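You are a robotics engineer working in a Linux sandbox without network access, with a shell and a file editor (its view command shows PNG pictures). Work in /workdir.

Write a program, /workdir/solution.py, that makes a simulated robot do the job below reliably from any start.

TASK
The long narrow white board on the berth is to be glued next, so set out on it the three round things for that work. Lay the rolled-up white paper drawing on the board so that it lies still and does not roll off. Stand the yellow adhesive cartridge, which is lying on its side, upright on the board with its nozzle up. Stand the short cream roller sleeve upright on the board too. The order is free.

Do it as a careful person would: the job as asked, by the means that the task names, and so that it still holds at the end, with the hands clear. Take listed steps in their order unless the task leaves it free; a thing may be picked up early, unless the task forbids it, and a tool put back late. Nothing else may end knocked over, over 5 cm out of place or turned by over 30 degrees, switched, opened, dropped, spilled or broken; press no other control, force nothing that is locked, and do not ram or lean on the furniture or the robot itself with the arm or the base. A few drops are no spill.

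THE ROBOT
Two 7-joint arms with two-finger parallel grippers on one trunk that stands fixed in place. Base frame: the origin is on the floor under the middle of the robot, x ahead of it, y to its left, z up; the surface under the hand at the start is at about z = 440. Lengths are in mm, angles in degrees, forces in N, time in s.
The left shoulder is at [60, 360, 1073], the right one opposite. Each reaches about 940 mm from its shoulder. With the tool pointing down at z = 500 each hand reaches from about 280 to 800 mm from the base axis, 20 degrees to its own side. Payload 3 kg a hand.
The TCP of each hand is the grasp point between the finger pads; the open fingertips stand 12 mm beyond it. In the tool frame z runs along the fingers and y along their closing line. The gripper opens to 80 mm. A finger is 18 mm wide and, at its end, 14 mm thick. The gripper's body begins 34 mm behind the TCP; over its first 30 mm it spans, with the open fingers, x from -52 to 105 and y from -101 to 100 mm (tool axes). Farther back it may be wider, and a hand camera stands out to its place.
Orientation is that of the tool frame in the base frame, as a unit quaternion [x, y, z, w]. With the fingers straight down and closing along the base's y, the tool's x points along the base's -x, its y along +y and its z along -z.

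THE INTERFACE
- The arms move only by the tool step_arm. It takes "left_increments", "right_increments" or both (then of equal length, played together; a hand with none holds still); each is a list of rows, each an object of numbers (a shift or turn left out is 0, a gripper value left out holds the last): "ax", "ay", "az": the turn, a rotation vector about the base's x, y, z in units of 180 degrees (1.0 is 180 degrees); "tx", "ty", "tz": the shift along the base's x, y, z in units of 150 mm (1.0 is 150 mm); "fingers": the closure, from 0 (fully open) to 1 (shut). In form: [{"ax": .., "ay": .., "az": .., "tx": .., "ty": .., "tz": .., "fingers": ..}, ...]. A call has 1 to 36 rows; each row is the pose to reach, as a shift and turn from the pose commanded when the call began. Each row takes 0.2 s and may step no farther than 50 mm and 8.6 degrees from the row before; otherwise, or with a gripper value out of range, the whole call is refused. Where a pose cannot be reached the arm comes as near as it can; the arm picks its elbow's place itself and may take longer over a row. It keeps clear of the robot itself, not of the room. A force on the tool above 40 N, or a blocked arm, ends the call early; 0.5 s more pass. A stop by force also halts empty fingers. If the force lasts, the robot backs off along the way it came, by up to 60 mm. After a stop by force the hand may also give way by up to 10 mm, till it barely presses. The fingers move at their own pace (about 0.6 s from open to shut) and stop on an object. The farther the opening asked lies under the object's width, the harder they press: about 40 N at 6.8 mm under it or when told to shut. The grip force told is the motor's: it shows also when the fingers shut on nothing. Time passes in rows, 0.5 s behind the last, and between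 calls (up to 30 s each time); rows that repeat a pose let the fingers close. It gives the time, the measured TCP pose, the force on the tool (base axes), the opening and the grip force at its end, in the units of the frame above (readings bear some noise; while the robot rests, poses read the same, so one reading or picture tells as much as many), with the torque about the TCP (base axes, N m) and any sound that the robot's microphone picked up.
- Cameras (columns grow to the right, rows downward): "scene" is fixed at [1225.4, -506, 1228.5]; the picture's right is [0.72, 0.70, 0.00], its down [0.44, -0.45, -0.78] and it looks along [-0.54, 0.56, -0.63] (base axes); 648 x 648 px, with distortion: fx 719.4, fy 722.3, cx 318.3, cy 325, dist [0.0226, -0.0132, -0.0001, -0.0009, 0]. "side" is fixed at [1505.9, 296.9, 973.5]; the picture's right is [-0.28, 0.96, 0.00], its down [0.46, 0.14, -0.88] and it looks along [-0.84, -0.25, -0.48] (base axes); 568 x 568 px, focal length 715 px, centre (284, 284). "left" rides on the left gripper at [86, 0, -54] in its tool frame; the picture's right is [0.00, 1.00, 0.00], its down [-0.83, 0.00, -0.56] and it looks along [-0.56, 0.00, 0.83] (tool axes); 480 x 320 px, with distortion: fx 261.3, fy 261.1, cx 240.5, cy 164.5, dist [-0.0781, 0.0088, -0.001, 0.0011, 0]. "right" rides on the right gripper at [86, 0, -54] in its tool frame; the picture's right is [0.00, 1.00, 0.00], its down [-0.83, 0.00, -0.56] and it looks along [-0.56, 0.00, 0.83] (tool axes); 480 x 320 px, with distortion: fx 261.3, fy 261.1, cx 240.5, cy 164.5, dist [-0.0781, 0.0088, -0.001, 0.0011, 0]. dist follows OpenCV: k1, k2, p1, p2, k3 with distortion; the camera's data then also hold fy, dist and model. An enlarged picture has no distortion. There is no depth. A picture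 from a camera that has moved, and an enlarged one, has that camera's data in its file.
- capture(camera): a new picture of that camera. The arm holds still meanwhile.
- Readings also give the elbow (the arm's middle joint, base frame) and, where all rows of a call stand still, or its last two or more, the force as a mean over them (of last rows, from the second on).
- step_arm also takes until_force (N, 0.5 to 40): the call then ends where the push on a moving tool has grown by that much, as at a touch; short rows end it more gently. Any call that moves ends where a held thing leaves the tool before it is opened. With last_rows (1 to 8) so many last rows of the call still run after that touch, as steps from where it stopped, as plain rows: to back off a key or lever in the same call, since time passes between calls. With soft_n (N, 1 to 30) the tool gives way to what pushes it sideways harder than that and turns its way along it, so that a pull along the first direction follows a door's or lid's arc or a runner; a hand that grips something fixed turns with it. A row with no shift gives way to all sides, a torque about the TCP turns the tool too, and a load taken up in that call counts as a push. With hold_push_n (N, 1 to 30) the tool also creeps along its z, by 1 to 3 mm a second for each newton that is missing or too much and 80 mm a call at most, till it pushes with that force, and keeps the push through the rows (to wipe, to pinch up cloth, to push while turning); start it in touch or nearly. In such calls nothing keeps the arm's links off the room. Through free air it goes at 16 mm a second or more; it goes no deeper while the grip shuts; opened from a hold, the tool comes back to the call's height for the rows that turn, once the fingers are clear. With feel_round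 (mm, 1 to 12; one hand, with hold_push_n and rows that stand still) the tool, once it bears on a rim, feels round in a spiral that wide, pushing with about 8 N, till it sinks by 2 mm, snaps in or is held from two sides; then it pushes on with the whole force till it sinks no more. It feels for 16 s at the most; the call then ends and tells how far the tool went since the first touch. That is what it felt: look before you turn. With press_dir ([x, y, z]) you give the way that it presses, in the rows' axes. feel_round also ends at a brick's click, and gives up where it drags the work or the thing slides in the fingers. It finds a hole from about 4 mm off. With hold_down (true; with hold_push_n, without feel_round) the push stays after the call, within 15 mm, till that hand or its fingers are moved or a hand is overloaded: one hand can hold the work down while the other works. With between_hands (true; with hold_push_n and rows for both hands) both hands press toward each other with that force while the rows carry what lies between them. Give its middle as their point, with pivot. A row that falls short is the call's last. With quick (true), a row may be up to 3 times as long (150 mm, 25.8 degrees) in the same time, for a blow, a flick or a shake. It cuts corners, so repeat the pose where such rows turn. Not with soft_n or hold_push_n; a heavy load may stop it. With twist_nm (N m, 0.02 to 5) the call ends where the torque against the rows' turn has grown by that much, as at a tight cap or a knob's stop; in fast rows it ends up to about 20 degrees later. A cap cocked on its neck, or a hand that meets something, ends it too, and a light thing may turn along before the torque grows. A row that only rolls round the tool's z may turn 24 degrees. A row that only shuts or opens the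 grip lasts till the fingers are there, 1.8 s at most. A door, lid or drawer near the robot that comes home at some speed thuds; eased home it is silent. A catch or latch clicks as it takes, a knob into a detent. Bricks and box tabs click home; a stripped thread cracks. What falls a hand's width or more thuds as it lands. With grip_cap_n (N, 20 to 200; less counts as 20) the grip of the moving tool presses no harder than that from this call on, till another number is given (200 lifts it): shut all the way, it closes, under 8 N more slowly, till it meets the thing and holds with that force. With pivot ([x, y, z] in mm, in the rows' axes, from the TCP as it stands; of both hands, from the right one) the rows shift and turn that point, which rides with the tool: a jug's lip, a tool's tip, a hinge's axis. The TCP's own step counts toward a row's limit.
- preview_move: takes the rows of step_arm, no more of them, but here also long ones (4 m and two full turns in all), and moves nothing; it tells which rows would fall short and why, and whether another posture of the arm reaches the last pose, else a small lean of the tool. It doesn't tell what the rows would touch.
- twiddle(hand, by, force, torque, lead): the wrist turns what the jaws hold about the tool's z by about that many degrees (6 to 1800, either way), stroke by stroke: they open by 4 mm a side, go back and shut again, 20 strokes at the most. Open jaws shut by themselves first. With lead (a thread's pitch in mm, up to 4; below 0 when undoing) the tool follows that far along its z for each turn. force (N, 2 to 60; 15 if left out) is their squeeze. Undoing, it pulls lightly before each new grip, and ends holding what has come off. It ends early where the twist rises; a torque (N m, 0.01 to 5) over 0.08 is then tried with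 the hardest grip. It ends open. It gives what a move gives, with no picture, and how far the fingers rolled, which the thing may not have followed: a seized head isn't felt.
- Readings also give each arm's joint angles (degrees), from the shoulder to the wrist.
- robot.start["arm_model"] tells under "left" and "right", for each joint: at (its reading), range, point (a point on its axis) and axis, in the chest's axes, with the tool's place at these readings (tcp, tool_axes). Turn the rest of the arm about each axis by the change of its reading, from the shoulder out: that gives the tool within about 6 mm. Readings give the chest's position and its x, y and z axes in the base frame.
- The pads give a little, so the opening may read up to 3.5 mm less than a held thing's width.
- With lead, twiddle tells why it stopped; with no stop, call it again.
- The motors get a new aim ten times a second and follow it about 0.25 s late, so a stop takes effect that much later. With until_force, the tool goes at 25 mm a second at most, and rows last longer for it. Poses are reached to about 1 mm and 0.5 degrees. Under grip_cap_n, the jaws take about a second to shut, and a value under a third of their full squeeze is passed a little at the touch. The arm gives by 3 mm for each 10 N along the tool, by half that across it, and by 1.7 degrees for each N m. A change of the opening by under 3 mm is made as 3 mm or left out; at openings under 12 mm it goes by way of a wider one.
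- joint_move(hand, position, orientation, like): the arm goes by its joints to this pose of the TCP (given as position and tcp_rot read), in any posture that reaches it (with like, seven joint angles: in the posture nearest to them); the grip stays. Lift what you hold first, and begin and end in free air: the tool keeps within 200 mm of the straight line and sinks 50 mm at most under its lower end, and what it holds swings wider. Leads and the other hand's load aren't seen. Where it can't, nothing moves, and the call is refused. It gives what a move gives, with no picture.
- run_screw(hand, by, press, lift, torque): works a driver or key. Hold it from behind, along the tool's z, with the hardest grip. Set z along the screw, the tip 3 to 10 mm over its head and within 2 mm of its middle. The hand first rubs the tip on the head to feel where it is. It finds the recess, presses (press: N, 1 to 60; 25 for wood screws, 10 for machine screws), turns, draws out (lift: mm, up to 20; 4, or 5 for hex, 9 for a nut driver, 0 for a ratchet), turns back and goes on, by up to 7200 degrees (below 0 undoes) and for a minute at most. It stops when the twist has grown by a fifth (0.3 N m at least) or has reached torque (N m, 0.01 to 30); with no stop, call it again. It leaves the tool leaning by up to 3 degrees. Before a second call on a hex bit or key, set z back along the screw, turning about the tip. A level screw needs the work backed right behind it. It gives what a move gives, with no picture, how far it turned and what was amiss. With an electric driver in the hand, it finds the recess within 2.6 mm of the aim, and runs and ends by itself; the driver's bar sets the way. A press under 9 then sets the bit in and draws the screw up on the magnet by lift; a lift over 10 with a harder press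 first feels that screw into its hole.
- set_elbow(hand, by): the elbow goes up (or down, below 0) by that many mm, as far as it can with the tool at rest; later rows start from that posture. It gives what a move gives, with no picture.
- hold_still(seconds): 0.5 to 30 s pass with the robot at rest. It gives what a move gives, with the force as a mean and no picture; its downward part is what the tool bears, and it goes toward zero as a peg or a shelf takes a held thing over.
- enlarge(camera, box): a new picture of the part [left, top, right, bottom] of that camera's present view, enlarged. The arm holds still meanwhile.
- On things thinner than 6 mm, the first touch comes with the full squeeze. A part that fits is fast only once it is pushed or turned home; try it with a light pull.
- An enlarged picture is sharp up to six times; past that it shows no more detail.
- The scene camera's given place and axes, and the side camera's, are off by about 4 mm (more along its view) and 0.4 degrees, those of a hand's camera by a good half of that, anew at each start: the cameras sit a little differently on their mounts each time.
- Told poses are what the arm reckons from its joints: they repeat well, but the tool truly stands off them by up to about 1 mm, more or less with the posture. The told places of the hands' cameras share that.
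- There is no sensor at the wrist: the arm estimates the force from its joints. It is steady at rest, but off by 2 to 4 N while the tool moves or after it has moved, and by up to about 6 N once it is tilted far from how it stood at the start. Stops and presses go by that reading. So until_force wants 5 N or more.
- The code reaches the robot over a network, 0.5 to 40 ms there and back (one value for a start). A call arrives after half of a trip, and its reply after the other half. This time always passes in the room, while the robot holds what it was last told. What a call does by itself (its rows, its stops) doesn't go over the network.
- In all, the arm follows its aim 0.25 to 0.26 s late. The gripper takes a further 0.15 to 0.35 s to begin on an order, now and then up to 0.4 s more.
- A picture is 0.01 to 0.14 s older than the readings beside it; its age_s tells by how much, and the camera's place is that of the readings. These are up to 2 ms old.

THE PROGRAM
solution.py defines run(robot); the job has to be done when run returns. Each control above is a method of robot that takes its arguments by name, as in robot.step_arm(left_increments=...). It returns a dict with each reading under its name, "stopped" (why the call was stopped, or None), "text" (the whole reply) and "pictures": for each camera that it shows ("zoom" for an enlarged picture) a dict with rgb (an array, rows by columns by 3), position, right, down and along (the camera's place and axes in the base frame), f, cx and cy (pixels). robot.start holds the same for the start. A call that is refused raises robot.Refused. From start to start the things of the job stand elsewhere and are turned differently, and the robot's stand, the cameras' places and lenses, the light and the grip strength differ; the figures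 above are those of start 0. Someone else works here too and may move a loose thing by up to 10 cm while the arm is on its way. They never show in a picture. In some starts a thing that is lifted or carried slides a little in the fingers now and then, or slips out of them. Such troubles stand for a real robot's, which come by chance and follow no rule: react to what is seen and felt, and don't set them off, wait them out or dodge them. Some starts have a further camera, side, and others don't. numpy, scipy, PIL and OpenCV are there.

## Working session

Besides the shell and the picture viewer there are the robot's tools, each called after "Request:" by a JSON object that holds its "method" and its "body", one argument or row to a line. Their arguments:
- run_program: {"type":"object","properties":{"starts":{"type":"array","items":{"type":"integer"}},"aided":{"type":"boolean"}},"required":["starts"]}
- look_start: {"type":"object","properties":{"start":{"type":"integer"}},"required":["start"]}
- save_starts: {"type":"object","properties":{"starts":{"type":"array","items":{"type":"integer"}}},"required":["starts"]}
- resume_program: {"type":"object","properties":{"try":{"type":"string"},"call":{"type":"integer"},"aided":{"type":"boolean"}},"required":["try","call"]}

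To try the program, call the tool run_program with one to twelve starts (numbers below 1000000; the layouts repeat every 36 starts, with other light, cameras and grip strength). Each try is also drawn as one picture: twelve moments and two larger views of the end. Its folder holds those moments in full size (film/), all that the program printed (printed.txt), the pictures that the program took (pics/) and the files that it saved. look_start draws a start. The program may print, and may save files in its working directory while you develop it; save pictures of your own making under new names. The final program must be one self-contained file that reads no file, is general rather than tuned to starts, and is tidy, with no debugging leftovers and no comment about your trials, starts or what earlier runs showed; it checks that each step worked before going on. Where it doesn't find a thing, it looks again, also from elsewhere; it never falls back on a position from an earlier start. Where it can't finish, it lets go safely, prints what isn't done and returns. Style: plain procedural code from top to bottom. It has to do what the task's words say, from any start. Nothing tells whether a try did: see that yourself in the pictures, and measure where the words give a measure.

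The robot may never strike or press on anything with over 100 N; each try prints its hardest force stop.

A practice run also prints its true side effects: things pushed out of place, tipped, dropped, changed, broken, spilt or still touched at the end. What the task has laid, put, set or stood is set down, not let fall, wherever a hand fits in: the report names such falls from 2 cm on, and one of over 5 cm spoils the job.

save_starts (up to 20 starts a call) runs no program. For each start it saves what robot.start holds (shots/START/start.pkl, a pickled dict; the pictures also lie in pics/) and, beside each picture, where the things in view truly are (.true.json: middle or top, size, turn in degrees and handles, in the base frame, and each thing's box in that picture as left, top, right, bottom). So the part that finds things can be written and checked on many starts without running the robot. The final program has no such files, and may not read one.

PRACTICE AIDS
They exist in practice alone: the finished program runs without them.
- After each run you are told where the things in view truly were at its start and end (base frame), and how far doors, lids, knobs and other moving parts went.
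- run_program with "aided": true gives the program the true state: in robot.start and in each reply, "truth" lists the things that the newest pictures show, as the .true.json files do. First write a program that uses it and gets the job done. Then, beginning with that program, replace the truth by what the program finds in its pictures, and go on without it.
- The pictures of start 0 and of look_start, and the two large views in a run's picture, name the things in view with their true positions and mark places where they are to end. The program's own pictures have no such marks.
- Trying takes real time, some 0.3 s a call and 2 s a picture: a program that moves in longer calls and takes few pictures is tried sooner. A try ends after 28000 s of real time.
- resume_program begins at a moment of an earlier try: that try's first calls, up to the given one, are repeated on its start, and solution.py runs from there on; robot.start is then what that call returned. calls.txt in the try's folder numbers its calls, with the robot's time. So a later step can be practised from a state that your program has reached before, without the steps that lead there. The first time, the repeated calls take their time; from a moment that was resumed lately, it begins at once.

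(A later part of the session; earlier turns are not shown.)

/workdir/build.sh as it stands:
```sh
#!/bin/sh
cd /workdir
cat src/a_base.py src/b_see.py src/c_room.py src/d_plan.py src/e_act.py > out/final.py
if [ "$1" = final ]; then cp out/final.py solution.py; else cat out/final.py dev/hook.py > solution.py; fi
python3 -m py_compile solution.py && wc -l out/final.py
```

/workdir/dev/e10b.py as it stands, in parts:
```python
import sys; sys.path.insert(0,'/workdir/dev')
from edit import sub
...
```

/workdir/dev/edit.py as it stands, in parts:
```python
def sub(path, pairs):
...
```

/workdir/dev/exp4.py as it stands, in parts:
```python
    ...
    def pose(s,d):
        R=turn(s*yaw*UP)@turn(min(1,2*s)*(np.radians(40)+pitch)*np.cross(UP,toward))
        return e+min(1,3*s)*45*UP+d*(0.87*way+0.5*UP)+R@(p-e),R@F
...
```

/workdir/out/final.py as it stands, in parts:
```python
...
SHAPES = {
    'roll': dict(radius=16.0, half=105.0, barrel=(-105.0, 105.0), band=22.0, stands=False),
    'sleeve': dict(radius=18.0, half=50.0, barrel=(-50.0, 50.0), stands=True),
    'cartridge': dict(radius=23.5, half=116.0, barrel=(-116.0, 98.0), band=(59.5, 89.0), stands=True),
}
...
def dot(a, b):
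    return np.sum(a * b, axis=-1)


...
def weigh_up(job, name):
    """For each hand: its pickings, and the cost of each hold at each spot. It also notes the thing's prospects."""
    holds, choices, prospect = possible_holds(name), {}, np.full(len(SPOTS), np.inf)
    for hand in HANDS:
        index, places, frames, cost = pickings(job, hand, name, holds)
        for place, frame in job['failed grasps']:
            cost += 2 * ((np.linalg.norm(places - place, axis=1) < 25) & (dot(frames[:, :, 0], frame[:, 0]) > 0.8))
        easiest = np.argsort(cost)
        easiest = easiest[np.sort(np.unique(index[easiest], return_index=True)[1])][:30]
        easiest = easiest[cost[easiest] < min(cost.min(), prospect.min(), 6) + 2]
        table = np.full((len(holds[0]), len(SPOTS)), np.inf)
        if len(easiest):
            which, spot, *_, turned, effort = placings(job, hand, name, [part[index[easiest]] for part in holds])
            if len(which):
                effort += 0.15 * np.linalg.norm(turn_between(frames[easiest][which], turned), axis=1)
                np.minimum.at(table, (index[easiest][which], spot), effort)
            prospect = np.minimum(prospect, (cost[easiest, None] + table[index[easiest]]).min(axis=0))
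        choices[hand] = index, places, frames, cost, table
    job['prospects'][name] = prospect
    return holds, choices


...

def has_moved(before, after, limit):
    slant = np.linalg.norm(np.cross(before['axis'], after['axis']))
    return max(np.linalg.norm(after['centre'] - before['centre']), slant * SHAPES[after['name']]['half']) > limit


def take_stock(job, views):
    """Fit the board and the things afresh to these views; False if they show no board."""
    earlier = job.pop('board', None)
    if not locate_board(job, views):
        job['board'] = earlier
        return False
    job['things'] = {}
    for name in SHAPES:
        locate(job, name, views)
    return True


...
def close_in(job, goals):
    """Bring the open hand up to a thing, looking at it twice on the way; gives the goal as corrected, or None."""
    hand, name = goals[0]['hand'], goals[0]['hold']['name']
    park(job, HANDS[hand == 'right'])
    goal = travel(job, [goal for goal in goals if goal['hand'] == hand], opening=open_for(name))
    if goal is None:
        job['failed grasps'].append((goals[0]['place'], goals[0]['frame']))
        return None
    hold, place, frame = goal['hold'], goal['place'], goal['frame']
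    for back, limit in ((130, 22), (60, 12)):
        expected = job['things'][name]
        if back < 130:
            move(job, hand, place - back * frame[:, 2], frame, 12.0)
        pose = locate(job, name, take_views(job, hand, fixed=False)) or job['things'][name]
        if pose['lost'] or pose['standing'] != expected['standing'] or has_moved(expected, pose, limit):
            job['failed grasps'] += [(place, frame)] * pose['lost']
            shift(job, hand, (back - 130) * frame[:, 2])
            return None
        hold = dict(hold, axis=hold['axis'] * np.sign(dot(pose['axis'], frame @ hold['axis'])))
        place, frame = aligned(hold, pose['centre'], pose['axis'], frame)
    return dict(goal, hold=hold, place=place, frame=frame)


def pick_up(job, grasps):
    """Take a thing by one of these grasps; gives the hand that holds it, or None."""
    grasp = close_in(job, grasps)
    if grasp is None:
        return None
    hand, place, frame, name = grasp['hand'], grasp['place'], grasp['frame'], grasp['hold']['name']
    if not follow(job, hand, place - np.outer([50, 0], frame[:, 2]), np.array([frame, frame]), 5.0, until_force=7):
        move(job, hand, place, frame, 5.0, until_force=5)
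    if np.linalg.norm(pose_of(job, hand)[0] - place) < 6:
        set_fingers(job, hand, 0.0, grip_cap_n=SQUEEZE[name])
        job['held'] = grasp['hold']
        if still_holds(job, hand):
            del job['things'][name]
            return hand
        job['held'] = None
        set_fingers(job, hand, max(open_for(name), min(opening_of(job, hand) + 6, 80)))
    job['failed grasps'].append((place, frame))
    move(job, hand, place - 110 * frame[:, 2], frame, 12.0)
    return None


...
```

View /workdir/out/a.png

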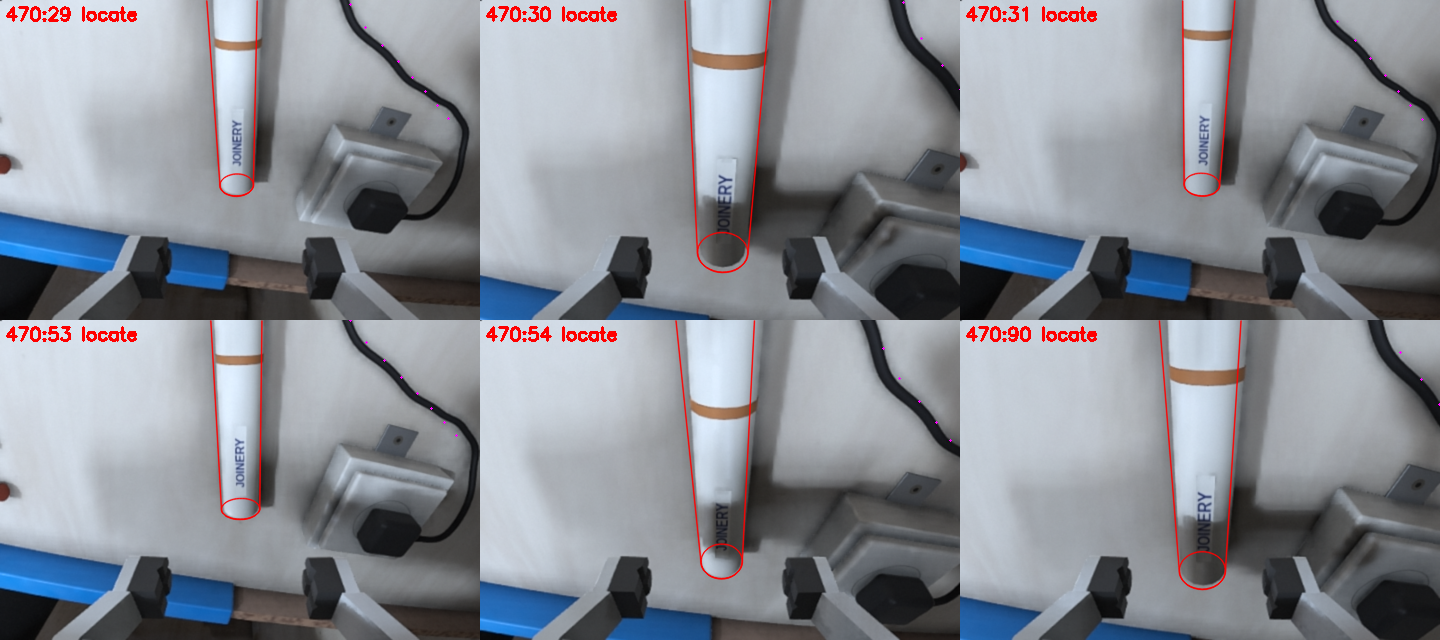

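```bash
cd /workdir && grep -n "failed grasps" src/*.py && cat > dev/e10c.py <<'EOF'
import sys; sys.path.insert(0,'/workdir/dev')
from edit import sub
sub('src/e_act.py',[
(('def has_moved(','def take_stock('),'''def has_moved(before, after, limit):
    """True if two fits of a thing differ by over a limit. Along its axis a fit is less sure, so that counts less."""
    offset, slant = after['centre'] - before['centre'], np.linalg.norm(np.cross(before['axis'], after['axis']))
    offset -= 0.4 * dot(offset, after['axis']) * after['axis']
    return max(np.linalg.norm(offset), slant * SHAPES[after['name']]['half']) > limit


'''),
("((130, 22), (60, 12))","((130, 20), (60, 12))"),
("job['failed grasps'].append((goals[0]['place'], goals[0]['frame']))","job['failed grasps'].append((goals[0]['place'], goals[0]['frame'], 2.0))"),
("job['failed grasps'] += [(place, frame)] * pose['lost']","job['failed grasps'].append((place, frame, 2.0 if pose['lost'] else 0.4))"),
("job['failed grasps'].append((place, frame))","job['failed grasps'].append((place, frame, 2.0))"),
])
sub('src/d_plan.py',[
("""        for place, frame in job['failed grasps']:
            cost += 2 * ((np.linalg.norm(places - place, axis=1) < 25) & (dot(frames[:, :, 0], frame[:, 0]) > 0.8))
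""","""        for place, frame, blame in job['failed grasps']:
            cost += blame * (np.linalg.norm(places - place, axis=1) < 25) * (dot(frames[:, :, 0], frame[:, 0]) > 0.8)
""")])
EOF
python3 dev/e10c.py; grep -n "failed grasps" src/*.py; ./build.sh; awk 'length>120' out/final.py; for s in 453 456; do grep -v " route\| send" runs/043_start$s/printed.txt | cut -c1-150 | sed -n '/grasps cartridge/,$p' | head -24; done
```

```text
src/d_plan.py:193:        for place, frame in job['failed grasps']:
src/e_act.py:297:        job['failed grasps'].append((goals[0]['place'], goals[0]['frame']))
src/e_act.py:306:            job['failed grasps'] += [(place, frame)] * pose['lost']
src/e_act.py:330:    job['failed grasps'].append((place, frame))
src/e_act.py:401:        job['failed grasps'].append((place, frame))
src/e_act.py:512:           'held': None, 'things': {}, 'prospects': {}, 'failed grasps': [], 'camera shifts': {}}
src/d_plan.py:193:        for place, frame, blame in job['failed grasps']:
src/e_act.py:299:        job['failed grasps'].append((goals[0]['place'], goals[0]['frame'], 2.0))
src/e_act.py:308:            job['failed grasps'].append((place, frame, 2.0 if pose['lost'] else 0.4))
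src/e_act.py:332:    job['failed grasps'].append((place, frame, 2.0))
src/e_act.py:403:        job['failed grasps'].append((place, frame, 2.0))
src/e_act.py:514:           'held': None, 'things': {}, 'prospects': {}, 'failed grasps': [], 'camera shifts': {}}
1588 out/final.py
[136|383] grasps cartridge [('l', 1.16, [-15, 0, 2], [0.1, 0.2, -1.0], [-1.0, 0.3, -0.0]), ('r', 1.2, [-15, 0, 2], [0.1, 0.2, -1.0], [-1.0, 0.3, -0.0]
[155|413] locate cartridge [26] cartridge_ [491, 20, 464] ax[-0.95, 0.32, -0.0] m0.85 
[157|418] locate cartridge [27] cartridge_ [492, 21, 464] ax[-0.95, 0.32, -0.0] m0.83 
[164|431] hold [28] m0.48 [-14.3, 0.0, 1.5] ang 89.3
[164|431] placings [(0.69, -386, [-0.5, 0.9, 0.0], [0.0, -0.0, 1.0]), (4.4, -386, [-0.9, 0.5, 0.0], [0.0, -0.0, 1.0])]
[173|455] locate roll [29, 30, 31, 32] roll_ [445, 156, 504] ax[1.0, 0.05, -0.04] m0.59 
[173|456] locate sleeve [29, 30, 31, 32] sleeve^ [333, 193, 534] ax[0.0, 0.0, 1.0] m0.56 
[173|457] locate cartridge [29, 30, 31, 32] cartridge_ [474, 56, 465] ax[-0.94, 0.35, 0.01] m0.73 
[173|458] grasps cartridge [('l', 2.37, [5, 0, 2], [0.1, 0.3, -0.9], [-0.9, 0.3, 0.0]), ('r', 2.51, [5, 0, 2], [0.1, 0.3, -0.9], [-0.9, 0.3, 0.0])]
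[180|466] locate cartridge [33] cartridge_ [480, 55, 464] ax[-0.93, 0.36, -0.0] m0.82 
[182|470] locate cartridge [34] cartridge_ [478, 55, 464] ax[-0.94, 0.34, -0.0] m0.79 
[190|484] hold [35] m0.37 [4.4, 0.0, 3.4] ang 89.0
[190|484] placings [(1.01, -386, [-0.2, 1.0, 0.0], [0.0, -0.0, 1.0]), (2.78, -386, [-0.6, 0.8, 0.0], [0.0, -0.0, 1.0])]
[197|502] hold [36] m0.56 [3.9, 0.0, 4.4] ang 88.4
[202|518] hold [39] m0.55 [3.7, 0.0, 4.8] ang 88.6
[209|537] locate roll [40, 41, 42, 43] roll_ [440, 156, 500] ax[1.0, 0.06, 0.0] m0.58 
[209|538] locate sleeve [40, 41, 42, 43] sleeve^ [328, 192, 534] ax[0.0, 0.0, 1.0] m0.80 
[209|539] locate cartridge [40, 41, 42, 43] cartridge^ [264, 156, 600] ax[0.0, 0.0, 1.0] m0.67 
[224|568] locate roll [44, 45, 46, 47] roll_ [442, 155, 501] ax[1.0, 0.07, -0.01] m0.60 
[224|570] locate sleeve [44, 45, 46, 47] sleeve^ [325, 194, 534] ax[0.0, 0.0, 1.0] m0.78 
[224|571] locate cartridge [44, 45, 46, 47] cartridge^ [262, 157, 600] ax[0.0, 0.0, 1.0] m0.71 
All three are set out.
                                                                                                                                                      
[93|297] grasps cartridge [('r', 1.78, [-15, 0, 2], [0.1, 0.2, -1.0], [-0.9, 0.3, -0.0]), ('r', 2.37, [15, 0, 2], [0.1, 0.2, -1.0], [0.9, -0.3, 0.0])]
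[100|311] locate cartridge [18] cartridge_ [492, -81, 464] ax[-0.95, 0.31, -0.0] m0.84 
[102|315] locate cartridge [19] cartridge_ [493, -81, 464] ax[-0.95, 0.31, -0.0] m0.81 
[108|334] hold [20] m0.75 [-15.1, 0.0, 1.6] ang 88.5
[108|334] placings [(1.4, -386, [-0.5, 0.9, 0.0], [0.0, -0.0, 1.0]), (2.9, -386, [0.0, 1.0, 0.0], [0.0, -0.0, 1.0])]
[116|353] hold [21] m0.82 [-15.2, 0.0, 0.4] ang 88.6
[121|372] hold [24] m0.80 [-15.2, 0.0, -0.1] ang 88.3
[128|392] locate roll [25, 26, 27, 28] roll_ [409, -397, 458] ax[0.27, -0.96, 0.02] m0.69 
[128|393] locate sleeve [25, 26, 27, 28] sleeve^ [326, 88, 534] ax[0.0, 0.0, 1.0] m0.75 
[128|394] locate cartridge [25, 26, 27, 28] cartridge^ [268, 52, 600] ax[0.0, 0.0, 1.0] m0.61 
[139|415] grasps roll [('r', 1.33, [40, 0, 2], [0.0, -0.0, -1.0], [0.3, -1.0, 0.0]), ('r', 2.5, [-20, 0, 2], [0.0, -0.0, -1.0], [-0.3, 1.0, -0.0])]
[147|430] locate roll [29] roll_ [411, -399, 456] ax[0.26, -0.97, -0.0] m0.74 
[149|434] locate roll [30] roll_ [411, -401, 456] ax[0.25, -0.97, -0.0] m0.66 
[171|482] shed True [437, -503, 456] [0.38, 0.93, 0.0]
[171|483] placings [(1.21, -236, [-0.0, 0.0, -1.0], [-1.0, -0.1, 0.0])]
[188|534] locate roll [33, 34, 35, 36] roll_ [416, 46, 502] ax[-1.0, -0.09, 0.02] m0.64 
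[188|534] locate sleeve [33, 34, 35, 36] sleeve^ [324, 83, 534] ax[0.0, 0.0, 1.0] m0.66 
[188|536] locate cartridge [33, 34, 35, 36] cartridge^ [265, 52, 600] ax[0.0, 0.0, 1.0] m0.66 
[228|613] locate roll [37, 38, 39, 40] roll_ [417, 47, 500] ax[-1.0, -0.08, -0.0] m0.63 
[228|616] locate sleeve [37, 38, 39, 40] sleeve^ [329, 92, 534] ax[0.0, 0.0, 1.0] m0.70 
[228|619] locate cartridge [37, 38, 39, 40] cartridge^ [270, 54, 600] ax[0.0, 0.0, 1.0] m0.66 
All three are set out.
                                                                                                                                                      
```

```bash
cd /workdir && grep -v " route\|locate" runs/043_start453/printed.txt | cut -c1-230 | sed -n '/grasps cartridge/,$p' | sed -n 5,14p; for d in runs/043_*; do echo "$d picks=$(grep -c '\] grasps' $d/printed.txt) stops=$(grep stopped $d/printed.txt | grep -vc 'changed by as much')"; done
```

```text
[160|422]  send l 13 [477, 25, 466] z [0.1, 0.2, -1.0] e1 q [41, 80, -3, 90, -27, 14, 48] w 69.0 g 0 F [0, 1, 0] 
[162|426]  send l 3 [478, 25, 466] z [0.1, 0.2, -1.0] e1 q [41, 80, -3, 91, -27, 14, 48] w 47.3 g 42 F [0, 1, 1] 
[164|430]  send l 6 [478, 25, 506] z [0.1, 0.2, -1.0] e0 q [40, 73, -3, 98, -27, 14, 48] w 47.3 g 42 F [0, 1, -4] 
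[164|431] hold [28] m0.48 [-14.3, 0.0, 1.5] ang 89.3
[164|431] placings [(0.69, -386, [-0.5, 0.9, 0.0], [0.0, -0.0, 1.0]), (4.4, -386, [-0.9, 0.5, 0.0], [0.0, -0.0, 1.0])]
[167|440]  send l 23 [449, 64, 591] z [-0.0, 0.3, -1.0] e213 q [40, 56, -2, 114, -28, 22, 44] w 0.0 g 20 F [0, 1, 1] stopped in row 5 (left hand): the held thing left the tool; the commanded pose is now the 
[169|443]  send l 3 [449, 64, 591] z [-0.0, 0.3, -1.0] e0 q [40, 56, -2, 114, -28, 23, 44] w 69.0 g 0 F [0, 1, 1] 
[171|444]  send l 6 [450, 44, 658] z [-0.0, 0.3, -1.0] e1 q [40, 47, 0, 119, -26, 28, 42] w 69.0 g 0 F [-1, 2, -1] 
[173|458] grasps cartridge [('l', 2.37, [5, 0, 2], [0.1, 0.3, -0.9], [-0.9, 0.3, 0.0]), ('r', 2.51, [5, 0, 2], [0.1, 0.3, -0.9], [-0.9, 0.3, 0.0])]
[180|464]  send l 3 [465, 12, 590] z [0.1, 0.3, -0.9] e1 q [49, 60, -6, 106, -29, 27, 52] w 69.0 g 0 F [-1, 1, 2] 
runs/043_start450 picks=3 stops=0
runs/043_start451 picks=3 stops=0
runs/043_start453 picks=4 stops=1
runs/043_start454 picks=3 stops=0
runs/043_start456 picks=3 stops=0
runs/043_start460 picks=3 stops=0
runs/043_start470 picks=13 stops=0
runs/043_start473 picks=3 stops=0
runs/043_start475 picks=3 stops=0
runs/043_start481 picks=3 stops=0
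```

```bash
cd /workdir && cp -r src out/src_044 && ./build.sh final && python3 -m pyflakes solution.py 2>/dev/null; grep -n "open(\|pickle\|truth\|debug\|TODO" solution.py
```

```text
1588 out/final.py
```

Request:
{"method": "run_program", "body": {
  "starts": [506,540,577,616,656,693,731,771,809,848,887,913]
}}

```text
start 506: the program ran to its end; ended at 240 s after 97 calls; force stops 0; side effects: none; picture: runs/044_start506/film.png
truly, at the start (base frame, mm): roller sleeve middle [729.0, -204.0, 490.0], turned -19.0 degrees; lining board middle [700.0, 136.0, 473.0], turned -86.0 degrees; rolled joinery drawing middle [476.0, -357.0, 456.0], turned 13.0 degrees; bonding adhesive cartridge middle [538.0, -30.0, 463.0], turned -108.0 degrees; work light cord middle [609.0, 23.0, 795.0]; lining board middle [720.0, 148.0, 451.0], turned -88.0 degrees; brass tee middle [533.0, 339.0, 459.0], turned -95.0 degrees; oak wedge middle [610.0, 340.0, 454.0], turned -103.0 degrees; parts crate middle [480.0, 395.0, 502.0], turned -87.0 degrees; work light plug middle [400.0, -500.0, 482.0], turned 0.0 degrees; door catch middle [525.0, 455.0, 455.0], turned -99.0 degrees; brass hinge middle [610.0, 455.0, 447.0], turned -79.0 degrees; deck cleat middle [440.0, 455.0, 460.0], turned -87.0 degrees; bronze union middle [640.0, 505.0, 469.0], turned -90.0 degrees; small clamp middle [348.0, -64.0, 449.0], turned -80.0 degrees; dust cloth middle [800.0, -551.0, 441.0], its own corners [[666.0, -347.0, 441.0], [628.0, -708.0, 441.0], [926.0, -748.0, 441.0], [963.0, -387.0, 442.0]], 100% lying open
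truly, at the end (base frame, mm): roller sleeve middle [382.0, 141.0, 534.0], turned -19.0 degrees; lining board middle [700.0, 136.0, 473.0], turned -86.0 degrees; rolled joinery drawing middle [475.0, 99.0, 500.0], turned -176.0 degrees; bonding adhesive cartridge middle [313.0, 97.0, 600.0], turned 165.0 degrees; work light cord middle [609.0, 25.0, 795.0]
All three are set out.

start 540: the program ran to its end; ended at 282 s after 112 calls; force stops 0; side effects: none; picture: runs/044_start540/film.png
truly, at the start (base frame, mm): roller sleeve middle [666.0, -151.0, 490.0], turned 59.0 degrees; lining board middle [650.0, 186.0, 473.0], turned -86.0 degrees; rolled joinery drawing middle [487.0, -177.0, 465.0], turned 151.0 degrees; bonding adhesive cartridge middle [488.0, 20.0, 463.0], turned -108.0 degrees; work light cord middle [565.0, 103.0, 796.0]; oak wedge middle [560.0, 390.0, 454.0], turned -103.0 degrees; brass tee middle [483.0, 389.0, 459.0], turned -95.0 degrees; lining board middle [670.0, 198.0, 451.0], turned -87.0 degrees; parts crate middle [430.0, 445.0, 502.0], turned -87.0 degrees; brass hinge middle [560.0, 505.0, 447.0], turned -79.0 degrees; oak wedge middle [390.0, 390.0, 454.0], turned -99.0 degrees; door catch middle [475.0, 505.0, 455.0], turned -99.0 degrees; bronze union middle [590.0, 555.0, 469.0], turned -90.0 degrees; deck cleat middle [390.0, 505.0, 460.0], turned -87.0 degrees; brass elbow middle [310.0, 385.0, 460.0], turned -89.0 degrees; work light plug middle [350.0, -450.0, 482.0], turned 0.0 degrees
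truly, at the end (base frame, mm): roller sleeve middle [326.0, 182.0, 534.0], turned 59.0 degrees; lining board middle [650.0, 186.0, 473.0], turned -86.0 degrees; rolled joinery drawing middle [757.0, 161.0, 500.0], turned -177.0 degrees; bonding adhesive cartridge middle [269.0, 138.0, 600.0], turned -164.0 degrees; work light cord middle [556.0, 79.0, 797.0]
All three are set out.

start 577: the program ran to its end; ended at 183 s after 86 calls; force stops 0; side effects: none; picture: runs/044_start577/film.png
truly, at the start (base frame, mm): roller sleeve middle [666.0, -184.0, 490.0], turned -94.0 degrees; lining board middle [650.0, 136.0, 473.0], turned -86.0 degrees; rolled joinery drawing middle [331.0, -252.0, 456.0], turned -22.0 degrees; bonding adhesive cartridge middle [488.0, -30.0, 463.0], turned -108.0 degrees; work light cord middle [575.0, 35.0, 796.0]; lining board middle [670.0, 148.0, 451.0], turned -88.0 degrees; oak wedge middle [560.0, 340.0, 454.0], turned -103.0 degrees; brass tee middle [483.0, 339.0, 459.0], turned -95.0 degrees; parts crate middle [430.0, 395.0, 502.0], turned -87.0 degrees; brass hinge middle [560.0, 455.0, 447.0], turned -79.0 degrees; oak wedge middle [390.0, 340.0, 454.0], turned -99.0 degrees; door catch middle [475.0, 455.0, 455.0], turned -99.0 degrees; bronze union middle [590.0, 505.0, 469.0], turned -90.0 degrees; brass elbow middle [310.0, 335.0, 460.0], turned -89.0 degrees; deck cleat middle [390.0, 455.0, 460.0], turned -87.0 degrees; work light plug middle [350.0, -500.0, 482.0], turned 0.0 degrees
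truly, at the end (base frame, mm): roller sleeve middle [330.0, 139.0, 534.0], turned -95.0 degrees; lining board middle [650.0, 136.0, 473.0], turned -86.0 degrees; rolled joinery drawing middle [455.0, 100.0, 500.0], turned 4.0 degrees; bonding adhesive cartridge middle [264.0, 97.0, 600.0], turned -170.0 degrees; work light cord middle [548.0, 36.0, 793.0]
All three are set out.

start 616: the simulator could not run this start; take another

start 656: the program ran to its end; ended at 250 s after 99 calls; force stops 0; side effects: none; picture: runs/044_start656/film.png
truly, at the start (base frame, mm): roller sleeve middle [713.0, -182.0, 490.0], turned 92.0 degrees; lining board middle [700.0, 136.0, 473.0], turned -86.0 degrees; rolled joinery drawing middle [517.0, -391.0, 471.0], turned 162.0 degrees; bonding adhesive cartridge middle [538.0, -30.0, 463.0], turned -108.0 degrees; work light cord middle [614.0, 40.0, 798.0]; oak wedge middle [610.0, 340.0, 454.0], turned -103.0 degrees; brass tee middle [533.0, 339.0, 459.0], turned -95.0 degrees; lining board middle [720.0, 148.0, 451.0], turned -87.0 degrees; work light plug middle [400.0, -500.0, 482.0], turned 0.0 degrees; parts crate middle [480.0, 395.0, 502.0], turned -87.0 degrees; oak wedge middle [440.0, 340.0, 454.0], turned -99.0 degrees; brass hinge middle [610.0, 455.0, 447.0], turned -79.0 degrees; door catch middle [525.0, 455.0, 455.0], turned -99.0 degrees; bronze union middle [640.0, 505.0, 469.0], turned -90.0 degrees; deck cleat middle [440.0, 455.0, 460.0], turned -87.0 degrees
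truly, at the end (base frame, mm): roller sleeve middle [372.0, 141.0, 534.0], turned 92.0 degrees; lining board middle [700.0, 136.0, 473.0], turned -86.0 degrees; rolled joinery drawing middle [463.0, 96.0, 500.0], turned 4.0 degrees; bonding adhesive cartridge middle [315.0, 103.0, 600.0], turned 164.0 degrees; work light cord middle [607.0, 21.0, 801.0]
All three are set out.

start 693: the program ran to its end; ended at 246 s after 117 calls; force stops 0; side effects: none; picture: runs/044_start693/film.png
truly, at the start (base frame, mm): roller sleeve middle [735.0, -238.0, 490.0], turned -172.0 degrees; lining board middle [700.0, 136.0, 473.0], turned -86.0 degrees; rolled joinery drawing middle [260.0, -338.0, 456.0], turned 90.0 degrees; bonding adhesive cartridge middle [538.0, -30.0, 463.0], turned -108.0 degrees; work light cord middle [617.0, 25.0, 795.0]; brass tee middle [533.0, 339.0, 459.0], turned -95.0 degrees; oak wedge middle [610.0, 340.0, 454.0], turned -103.0 degrees; parts crate middle [480.0, 395.0, 502.0], turned -87.0 degrees; lining board middle [720.0, 148.0, 451.0], turned -88.0 degrees; brass hinge middle [610.0, 455.0, 447.0], turned -79.0 degrees; door catch middle [525.0, 455.0, 455.0], turned -99.0 degrees; bronze union middle [640.0, 505.0, 469.0], turned -90.0 degrees; work light plug middle [400.0, -500.0, 482.0], turned 0.0 degrees; deck cleat middle [440.0, 455.0, 460.0], turned -87.0 degrees; brass hinge middle [355.0, 455.0, 447.0], turned -102.0 degrees
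truly, at the end (base frame, mm): roller sleeve middle [383.0, 140.0, 534.0], turned -168.0 degrees; lining board middle [700.0, 136.0, 473.0], turned -86.0 degrees; rolled joinery drawing middle [498.0, 100.0, 500.0], turned 5.0 degrees; bonding adhesive cartridge middle [317.0, 96.0, 600.0], turned 165.0 degrees; work light cord middle [606.0, 25.0, 795.0]
All three are set out.

start 731: the program ran to its end; ended at 188 s after 85 calls; force stops 0; side effects: none; picture: runs/044_start731/film.png
truly, at the start (base frame, mm): roller sleeve middle [718.0, -101.0, 490.0], turned 22.0 degrees; lining board middle [700.0, 136.0, 473.0], turned -86.0 degrees; rolled joinery drawing middle [433.0, -281.0, 456.0], turned -71.0 degrees; bonding adhesive cartridge middle [538.0, -30.0, 463.0], turned -108.0 degrees; work light cord middle [621.0, 25.0, 796.0]; oak wedge middle [610.0, 340.0, 454.0], turned -103.0 degrees; brass tee middle [533.0, 339.0, 459.0], turned -95.0 degrees; parts crate middle [480.0, 395.0, 502.0], turned -87.0 degrees; lining board middle [720.0, 148.0, 451.0], turned -88.0 degrees; oak wedge middle [440.0, 340.0, 454.0], turned -99.0 degrees; brass hinge middle [610.0, 455.0, 447.0], turned -79.0 degrees; door catch middle [525.0, 455.0, 455.0], turned -99.0 degrees; bronze union middle [640.0, 505.0, 469.0], turned -90.0 degrees; deck cleat middle [440.0, 455.0, 460.0], turned -87.0 degrees; brass elbow middle [360.0, 335.0, 460.0], turned -89.0 degrees; work light plug middle [400.0, -500.0, 482.0], turned 0.0 degrees
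truly, at the end (base frame, mm): roller sleeve middle [393.0, 141.0, 534.0], turned 22.0 degrees; lining board middle [700.0, 136.0, 473.0], turned -86.0 degrees; rolled joinery drawing middle [509.0, 97.0, 500.0], turned 4.0 degrees; bonding adhesive cartridge middle [328.0, 97.0, 600.0], turned 165.0 degrees; work light cord middle [607.0, 24.0, 795.0]
All three are set out.

start 771: the program ran to its end; ended at 250 s after 99 calls; force stops 0; side effects: none; picture: runs/044_start771/film.png
truly, at the start (base frame, mm): roller sleeve middle [744.0, -185.0, 490.0], turned -97.0 degrees; lining board middle [700.0, 86.0, 473.0], turned -86.0 degrees; rolled joinery drawing middle [570.0, -248.0, 466.0], turned 173.0 degrees; bonding adhesive cartridge middle [538.0, -80.0, 463.0], turned -108.0 degrees; brass tee middle [533.0, 289.0, 459.0], turned -95.0 degrees; parts crate middle [480.0, 345.0, 502.0], turned -87.0 degrees; oak wedge middle [610.0, 290.0, 454.0], turned -103.0 degrees; work light cord middle [605.0, -30.0, 796.0]; door catch middle [525.0, 405.0, 455.0], turned -99.0 degrees; brass hinge middle [610.0, 405.0, 447.0], turned -79.0 degrees; bronze union middle [640.0, 455.0, 469.0], turned -90.0 degrees; deck cleat middle [440.0, 405.0, 460.0], turned -87.0 degrees; lining board middle [720.0, 98.0, 451.0], turned -88.0 degrees; bronze union middle [308.0, 457.0, 469.0], turned -90.0 degrees
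truly, at the end (base frame, mm): roller sleeve middle [377.0, 88.0, 534.0], turned -99.0 degrees; lining board middle [700.0, 86.0, 473.0], turned -86.0 degrees; rolled joinery drawing middle [463.0, 46.0, 500.0], turned 4.0 degrees; bonding adhesive cartridge middle [320.0, 44.0, 600.0], turned 165.0 degrees; work light cord middle [587.0, -18.0, 795.0]
All three are set out.

start 809: the program ran to its end; ended at 259 s after 99 calls; force stops 0; side effects: none; picture: runs/044_start809/film.png
truly, at the start (base frame, mm): roller sleeve middle [677.0, 59.0, 490.0], turned 26.0 degrees; lining board middle [650.0, 186.0, 473.0], turned -86.0 degrees; rolled joinery drawing middle [520.0, -146.0, 462.0], turned 31.0 degrees; bonding adhesive cartridge middle [488.0, 20.0, 463.0], turned -108.0 degrees; work light cord middle [556.0, 77.0, 794.0]; parts crate middle [430.0, 445.0, 502.0], turned -87.0 degrees; brass tee middle [483.0, 389.0, 459.0], turned -95.0 degrees; oak wedge middle [390.0, 390.0, 454.0], turned -99.0 degrees; oak wedge middle [560.0, 390.0, 454.0], turned -103.0 degrees; brass elbow middle [310.0, 385.0, 460.0], turned -89.0 degrees; door catch middle [475.0, 505.0, 455.0], turned -99.0 degrees; deck cleat middle [390.0, 505.0, 460.0], turned -87.0 degrees; brass hinge middle [560.0, 505.0, 447.0], turned -79.0 degrees; lining board middle [670.0, 198.0, 451.0], turned -87.0 degrees; bronze union middle [590.0, 555.0, 469.0], turned -90.0 degrees; brass hinge middle [305.0, 505.0, 447.0], turned -102.0 degrees
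truly, at the end (base frame, mm): roller sleeve middle [323.0, 192.0, 534.0], turned 115.0 degrees; lining board middle [650.0, 186.0, 473.0], turned -86.0 degrees; rolled joinery drawing middle [414.0, 147.0, 500.0], turned -176.0 degrees; bonding adhesive cartridge middle [265.0, 153.0, 600.0], turned -165.0 degrees; work light cord middle [532.0, 85.0, 796.0]
All three are set out.

start 848: the program ran to its end; ended at 236 s after 96 calls; force stops 0; side effects: none; picture: runs/044_start848/film.png
truly, at the start (base frame, mm): roller sleeve middle [684.0, -74.0, 490.0], turned -109.0 degrees; lining board middle [650.0, 136.0, 473.0], turned -86.0 degrees; rolled joinery drawing middle [504.0, -264.0, 467.0], turned 157.0 degrees; bonding adhesive cartridge middle [488.0, -30.0, 463.0], turned -108.0 degrees; work light cord middle [587.0, 33.0, 800.0]; lining board middle [670.0, 148.0, 451.0], turned -88.0 degrees; oak wedge middle [560.0, 340.0, 454.0], turned -103.0 degrees; parts crate middle [430.0, 395.0, 502.0], turned -87.0 degrees; brass hinge middle [560.0, 455.0, 447.0], turned -79.0 degrees; bronze union middle [590.0, 505.0, 469.0], turned -90.0 degrees; oak wedge middle [390.0, 340.0, 454.0], turned -99.0 degrees; door catch middle [475.0, 455.0, 455.0], turned -99.0 degrees; small clamp middle [298.0, -64.0, 449.0], turned -80.0 degrees; deck cleat middle [390.0, 455.0, 460.0], turned -87.0 degrees
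truly, at the end (base frame, mm): roller sleeve middle [321.0, 139.0, 534.0], turned -109.0 degrees; lining board middle [650.0, 136.0, 473.0], turned -86.0 degrees; rolled joinery drawing middle [409.0, 93.0, 500.0], turned 4.0 degrees; bonding adhesive cartridge middle [269.0, 95.0, 600.0], turned -156.0 degrees; work light cord middle [555.0, 26.0, 799.0]
All three are set out.

start 887: the simulator could not run this start; take another

start 913: the program ran to its end; ended at 207 s after 88 calls; force stops 0; side effects: none; picture: runs/044_start913/film.png
truly, at the start (base frame, mm): roller sleeve middle [525.0, 511.0, 490.0], turned -34.0 degrees; lining board middle [399.0, 591.0, 473.0], turned -41.0 degrees; rolled joinery drawing middle [467.0, 27.0, 456.0], turned 128.0 degrees; bonding adhesive cartridge middle [402.0, 359.0, 463.0], turned -63.0 degrees; work light cord middle [414.0, 447.0, 795.0]; work light plug middle [636.0, -71.0, 482.0], turned 45.0 degrees; lining board middle [404.0, 614.0, 451.0], turned -42.0 degrees; small clamp middle [291.0, 201.0, 449.0], turned -35.0 degrees; brass tee middle [137.0, 617.0, 459.0], turned -50.0 degrees; oak wedge middle [191.0, 672.0, 454.0], turned -58.0 degrees; parts crate middle [60.0, 619.0, 502.0], turned -42.0 degrees
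truly, at the end (base frame, mm): roller sleeve middle [245.0, 451.0, 534.0], turned -43.0 degrees; lining board middle [399.0, 591.0, 473.0], turned -41.0 degrees; rolled joinery drawing middle [497.0, 670.0, 500.0], turned 49.0 degrees; bonding adhesive cartridge middle [225.0, 376.0, 600.0], turned -125.0 degrees; work light cord middle [400.0, 447.0, 794.0]
All three are set out.
```

```bash
cd /workdir && cmp solution.py out/final.py && cmp solution.py runs/044_start913/solution.py && echo same && cat > dev/margins.py <<'EOF'
import numpy as np,sys
# start: board x,y,turn ; sleeve ; roll x,y,turn ; cartridge
def show(T):
    for s,(b,sl,r,c) in T.items():
        a=np.radians(b[2]+90); u=np.array([np.cos(a),np.sin(a)]); v=np.array([-u[1],u[0]])
        f=lambda p:np.array([(np.array(p[:2])-b[:2])@u,(np.array(p[:2])-b[:2])@v])
        edge=lambda p,R:min(420-abs(f(p)[0]),52.5-abs(f(p)[1]))-R
        d=np.array([np.cos(np.radians(r[2])),np.sin(np.radians(r[2]))]); e=[np.array(r[:2])+k*105*d for k in(-1,1)]
        def gap(p,R):
            o=np.array(p[:2])-r[:2]; al=abs(o@d)-105; ac=abs(o[0]*d[1]-o[1]*d[0])-16; return np.hypot(max(al,0),max(ac,0))-R
        print(s,'to edge: sleeve %.0f roll axis %.0f cartridge %.0f'%(edge(sl,18),min(edge(p,0) for p in e),edge(c,23.5)),'| gaps: r-s %.0f r-c %.0f s-c %.0f'%(gap(sl,18),gap(c,23.5),np.hypot(*(np.array(sl)-c))-41.5))
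if __name__=='__main__': show({
506:((700,136,-86),(382,141),(475,99,-176),(313,97)),540:((650,186,-86),(326,182),(757,161,-177),(269,138)),
577:((650,136,-86),(330,139),(455,100,4),(264,97)),656:((700,136,-86),(372,141),(463,96,4),(315,103)),
693:((700,136,-86),(383,140),(498,100,5),(317,96)),731:((700,136,-86),(393,141),(509,97,4),(328,97)),
771:((700,86,-86),(377,88),(463,46,4),(320,44)),809:((650,186,-86),(323,192),(414,147,-176),(265,153)),
848:((650,136,-86),(321,139),(409,93,4),(269,95)),913:((399,591,-41),(245,451),(497,670,49),(225,376))})
EOF
python3 dev/margins.py; python3 - <<'EOF'
import cv2,glob,numpy as np
ims=[]
for d in sorted(glob.glob('/workdir/runs/044_start*')):
    im=cv2.imread(d+'/film.png')
    if im is None: continue
    t=im[600:1000,120:520].copy(); cv2.putText(t,d[-3:],(5,25),0,0.8,(0,0,255),2); ims.append(t)
while len(ims)%5: ims.append(ims[0]*0)
cv2.imwrite('/workdir/out/a.png',np.vstack([np.hstack(ims[i:i+5]) for i in range(0,len(ims),5)]))
EOF
```

```text
same
506 to edge: sleeve 7 roll axis 31 cartridge 8 | gaps: r-s 14 r-c 33 s-c 40
540 to edge: sleeve 16 roll axis 18 cartridge 8 | gaps: r-s 307 r-c 360 s-c 31
577 to edge: sleeve 9 roll axis 30 cartridge 9 | gaps: r-s 18 r-c 62 s-c 37
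656 to edge: sleeve 7 roll axis 29 cartridge 10 | gaps: r-s 17 r-c 19 s-c 27
693 to edge: sleeve 8 roll axis 29 cartridge 12 | gaps: r-s 16 r-c 52 s-c 38
731 to edge: sleeve 8 roll axis 27 cartridge 16 | gaps: r-s 19 r-c 52 s-c 37
771 to edge: sleeve 10 roll axis 29 cartridge 14 | gaps: r-s 14 r-c 14 s-c 31
809 to edge: sleeve 6 roll axis 30 cartridge 10 | gaps: r-s 17 r-c 20 s-c 28
848 to edge: sleeve 9 roll axis 26 cartridge 14 | gaps: r-s 18 r-c 11 s-c 27
913 to edge: sleeve 10 roll axis 30 cartridge 19 | gaps: r-s 210 r-c 272 s-c 36
```

View /workdir/out/a.png

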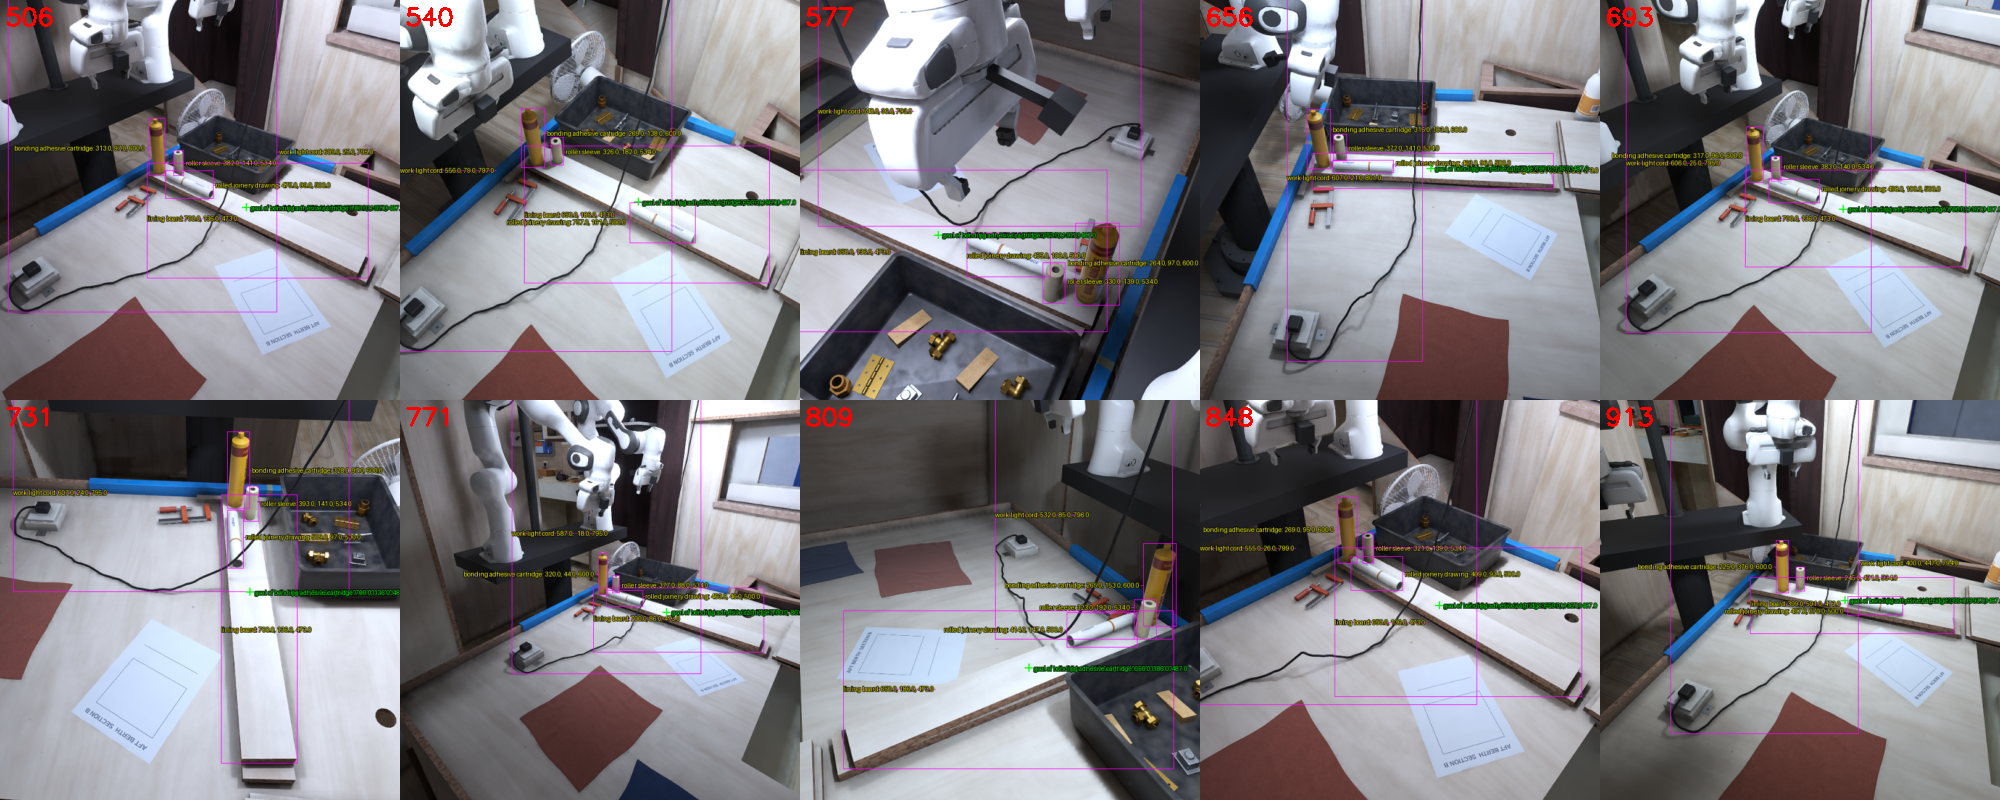

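```bash
cd /workdir && for s in 540 693; do echo "== $s"; awk '{printf "%s:%s ", $2, substr($4,1,4)} END{print ""}' runs/044_start$s/calls.txt | sed 's/[0-9.]*:capt /c /g'; ls runs/044_start$s/pics | grep png | tr '\n' ' '; echo; done; grep -il "blocked\|left the tool" runs/044_start*/calls.txt; head -3 runs/044_start540/calls.txt; python3 - <<'EOF'
import cv2,numpy as np
cv2.imwrite('/workdir/out/a.png',np.vstack([cv2.imread(f'/workdir/runs/044_start{s}/film.png')[:600] for s in (540,693)]))
EOF
```

```text
== 540
2.9:step 4.6:step c c c c 17.2:step 20.1:step c 24.3:step 27.4:step c c c 59.5:step c 61.4:step c 64.8:step 67.9:step 69.6:step 77.6:step c c 79.4:step 82.4:step 83.9:step 85.4:step 87.1:step 89.1:hold c c c c 102.3:step 108.8:step c 110.8:step c 114.2:step 116.3:step 118.0:step c 124.0:step 127.2:step c c c 129.7:step 132.1:step c 133.8:step 135.3:step 137.1:step 139.1:hold c c c c 150.2:step c 152.5:step c 156.3:step 158.4:step 164.6:step 168.1:step 171.4:step 173.0:step 174.7:step 183.1:step 185.1:hold c c c c 195.7:step 199.2:step c 201.4:step c 204.9:step 207.0:step 214.8:step 222.9:step 224.5:hold 229.2:step c c 231.5:step 234.2:step 235.5:step 237.0:step 238.7:step 240.7:hold c c c c 249.6:step 252.7:step 259.4:step 263.3:step 267.4:step 271.4:step 273.9:step 280.0:step 282.0:hold c c c c 
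000_left.png 000_right.png 000_scene.png 000_side.png 003_right.png 004_left.png 005_scene.png 006_side.png 010_left.png 014_right.png 015_scene.png 016_side.png 019_right.png 021_right.png 028_scene.png 029_side.png 038_right.png 039_left.png 040_scene.png 041_side.png 046_left.png 048_left.png 053_left.png 057_left.png 058_scene.png 059_side.png 062_left.png 068_right.png 069_left.png 070_scene.png 071_side.png 074_left.png 076_left.png 089_right.png 090_left.png 091_scene.png 092_side.png 096_left.png 098_left.png 107_scene.png 108_side.png 115_right.png 116_left.png 117_scene.png 118_side.png 130_right.png 131_left.png 132_scene.png 133_side.png 
== 693
2.7:step 5.2:step c c c c 16.0:step 17.0:join 19.5:step c 23.5:step 26.8:step c c c 57.0:step c 59.2:step c 62.4:step 64.5:step 65.4:step 67.9:step 68.9:step 70.6:step 72.3:step 73.3:step 75.8:step 76.7:step 78.5:step 80.3:step 81.2:step 83.7:step 84.7:step 86.4:step 89.1:step 94.5:step 96.6:step 97.9:step 100.0:hold c c c c 110.8:step c 112.9:step c 116.8:step 117.8:step 120.3:step 122.1:step 129.8:step c c 131.8:step 134.3:step 136.2:step 137.6:step 139.5:step 141.5:hold c c c c 157.2:step c 159.2:step c 162.4:step 165.8:step 167.5:step 174.1:step 177.3:step c c 179.5:step 182.5:step 184.0:step 185.4:step 187.1:step 189.1:hold c c c c 199.1:step c 201.3:step c 204.8:step 206.4:step 208.1:step c 213.9:step 217.0:step c c c 219.8:step 221.9:step c 223.8:step 225.2:step 226.9:step 228.9:hold c c c c 242.2:step 243.3:join 245.3:hold c c c c 
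000_left.png 000_right.png 000_scene.png 000_side.png 004_right.png 005_left.png 006_scene.png 007_side.png 012_left.png 016_right.png 017_scene.png 018_side.png 021_right.png 023_right.png 053_right.png 054_left.png 055_scene.png 056_side.png 059_right.png 061_right.png 069_scene.png 070_side.png 078_right.png 079_left.png 080_scene.png 081_side.png 084_right.png 086_right.png 094_scene.png 095_side.png 103_right.png 104_left.png 105_scene.png 106_side.png 108_right.png 111_right.png 115_right.png 119_right.png 120_scene.png 121_side.png 124_right.png 129_right.png 130_left.png 132_scene.png 133_side.png 138_right.png 139_left.png 140_scene.png 141_side.png 
1 2.9 s step_arm
2 4.6 s step_arm
3 4.6 s capture
```

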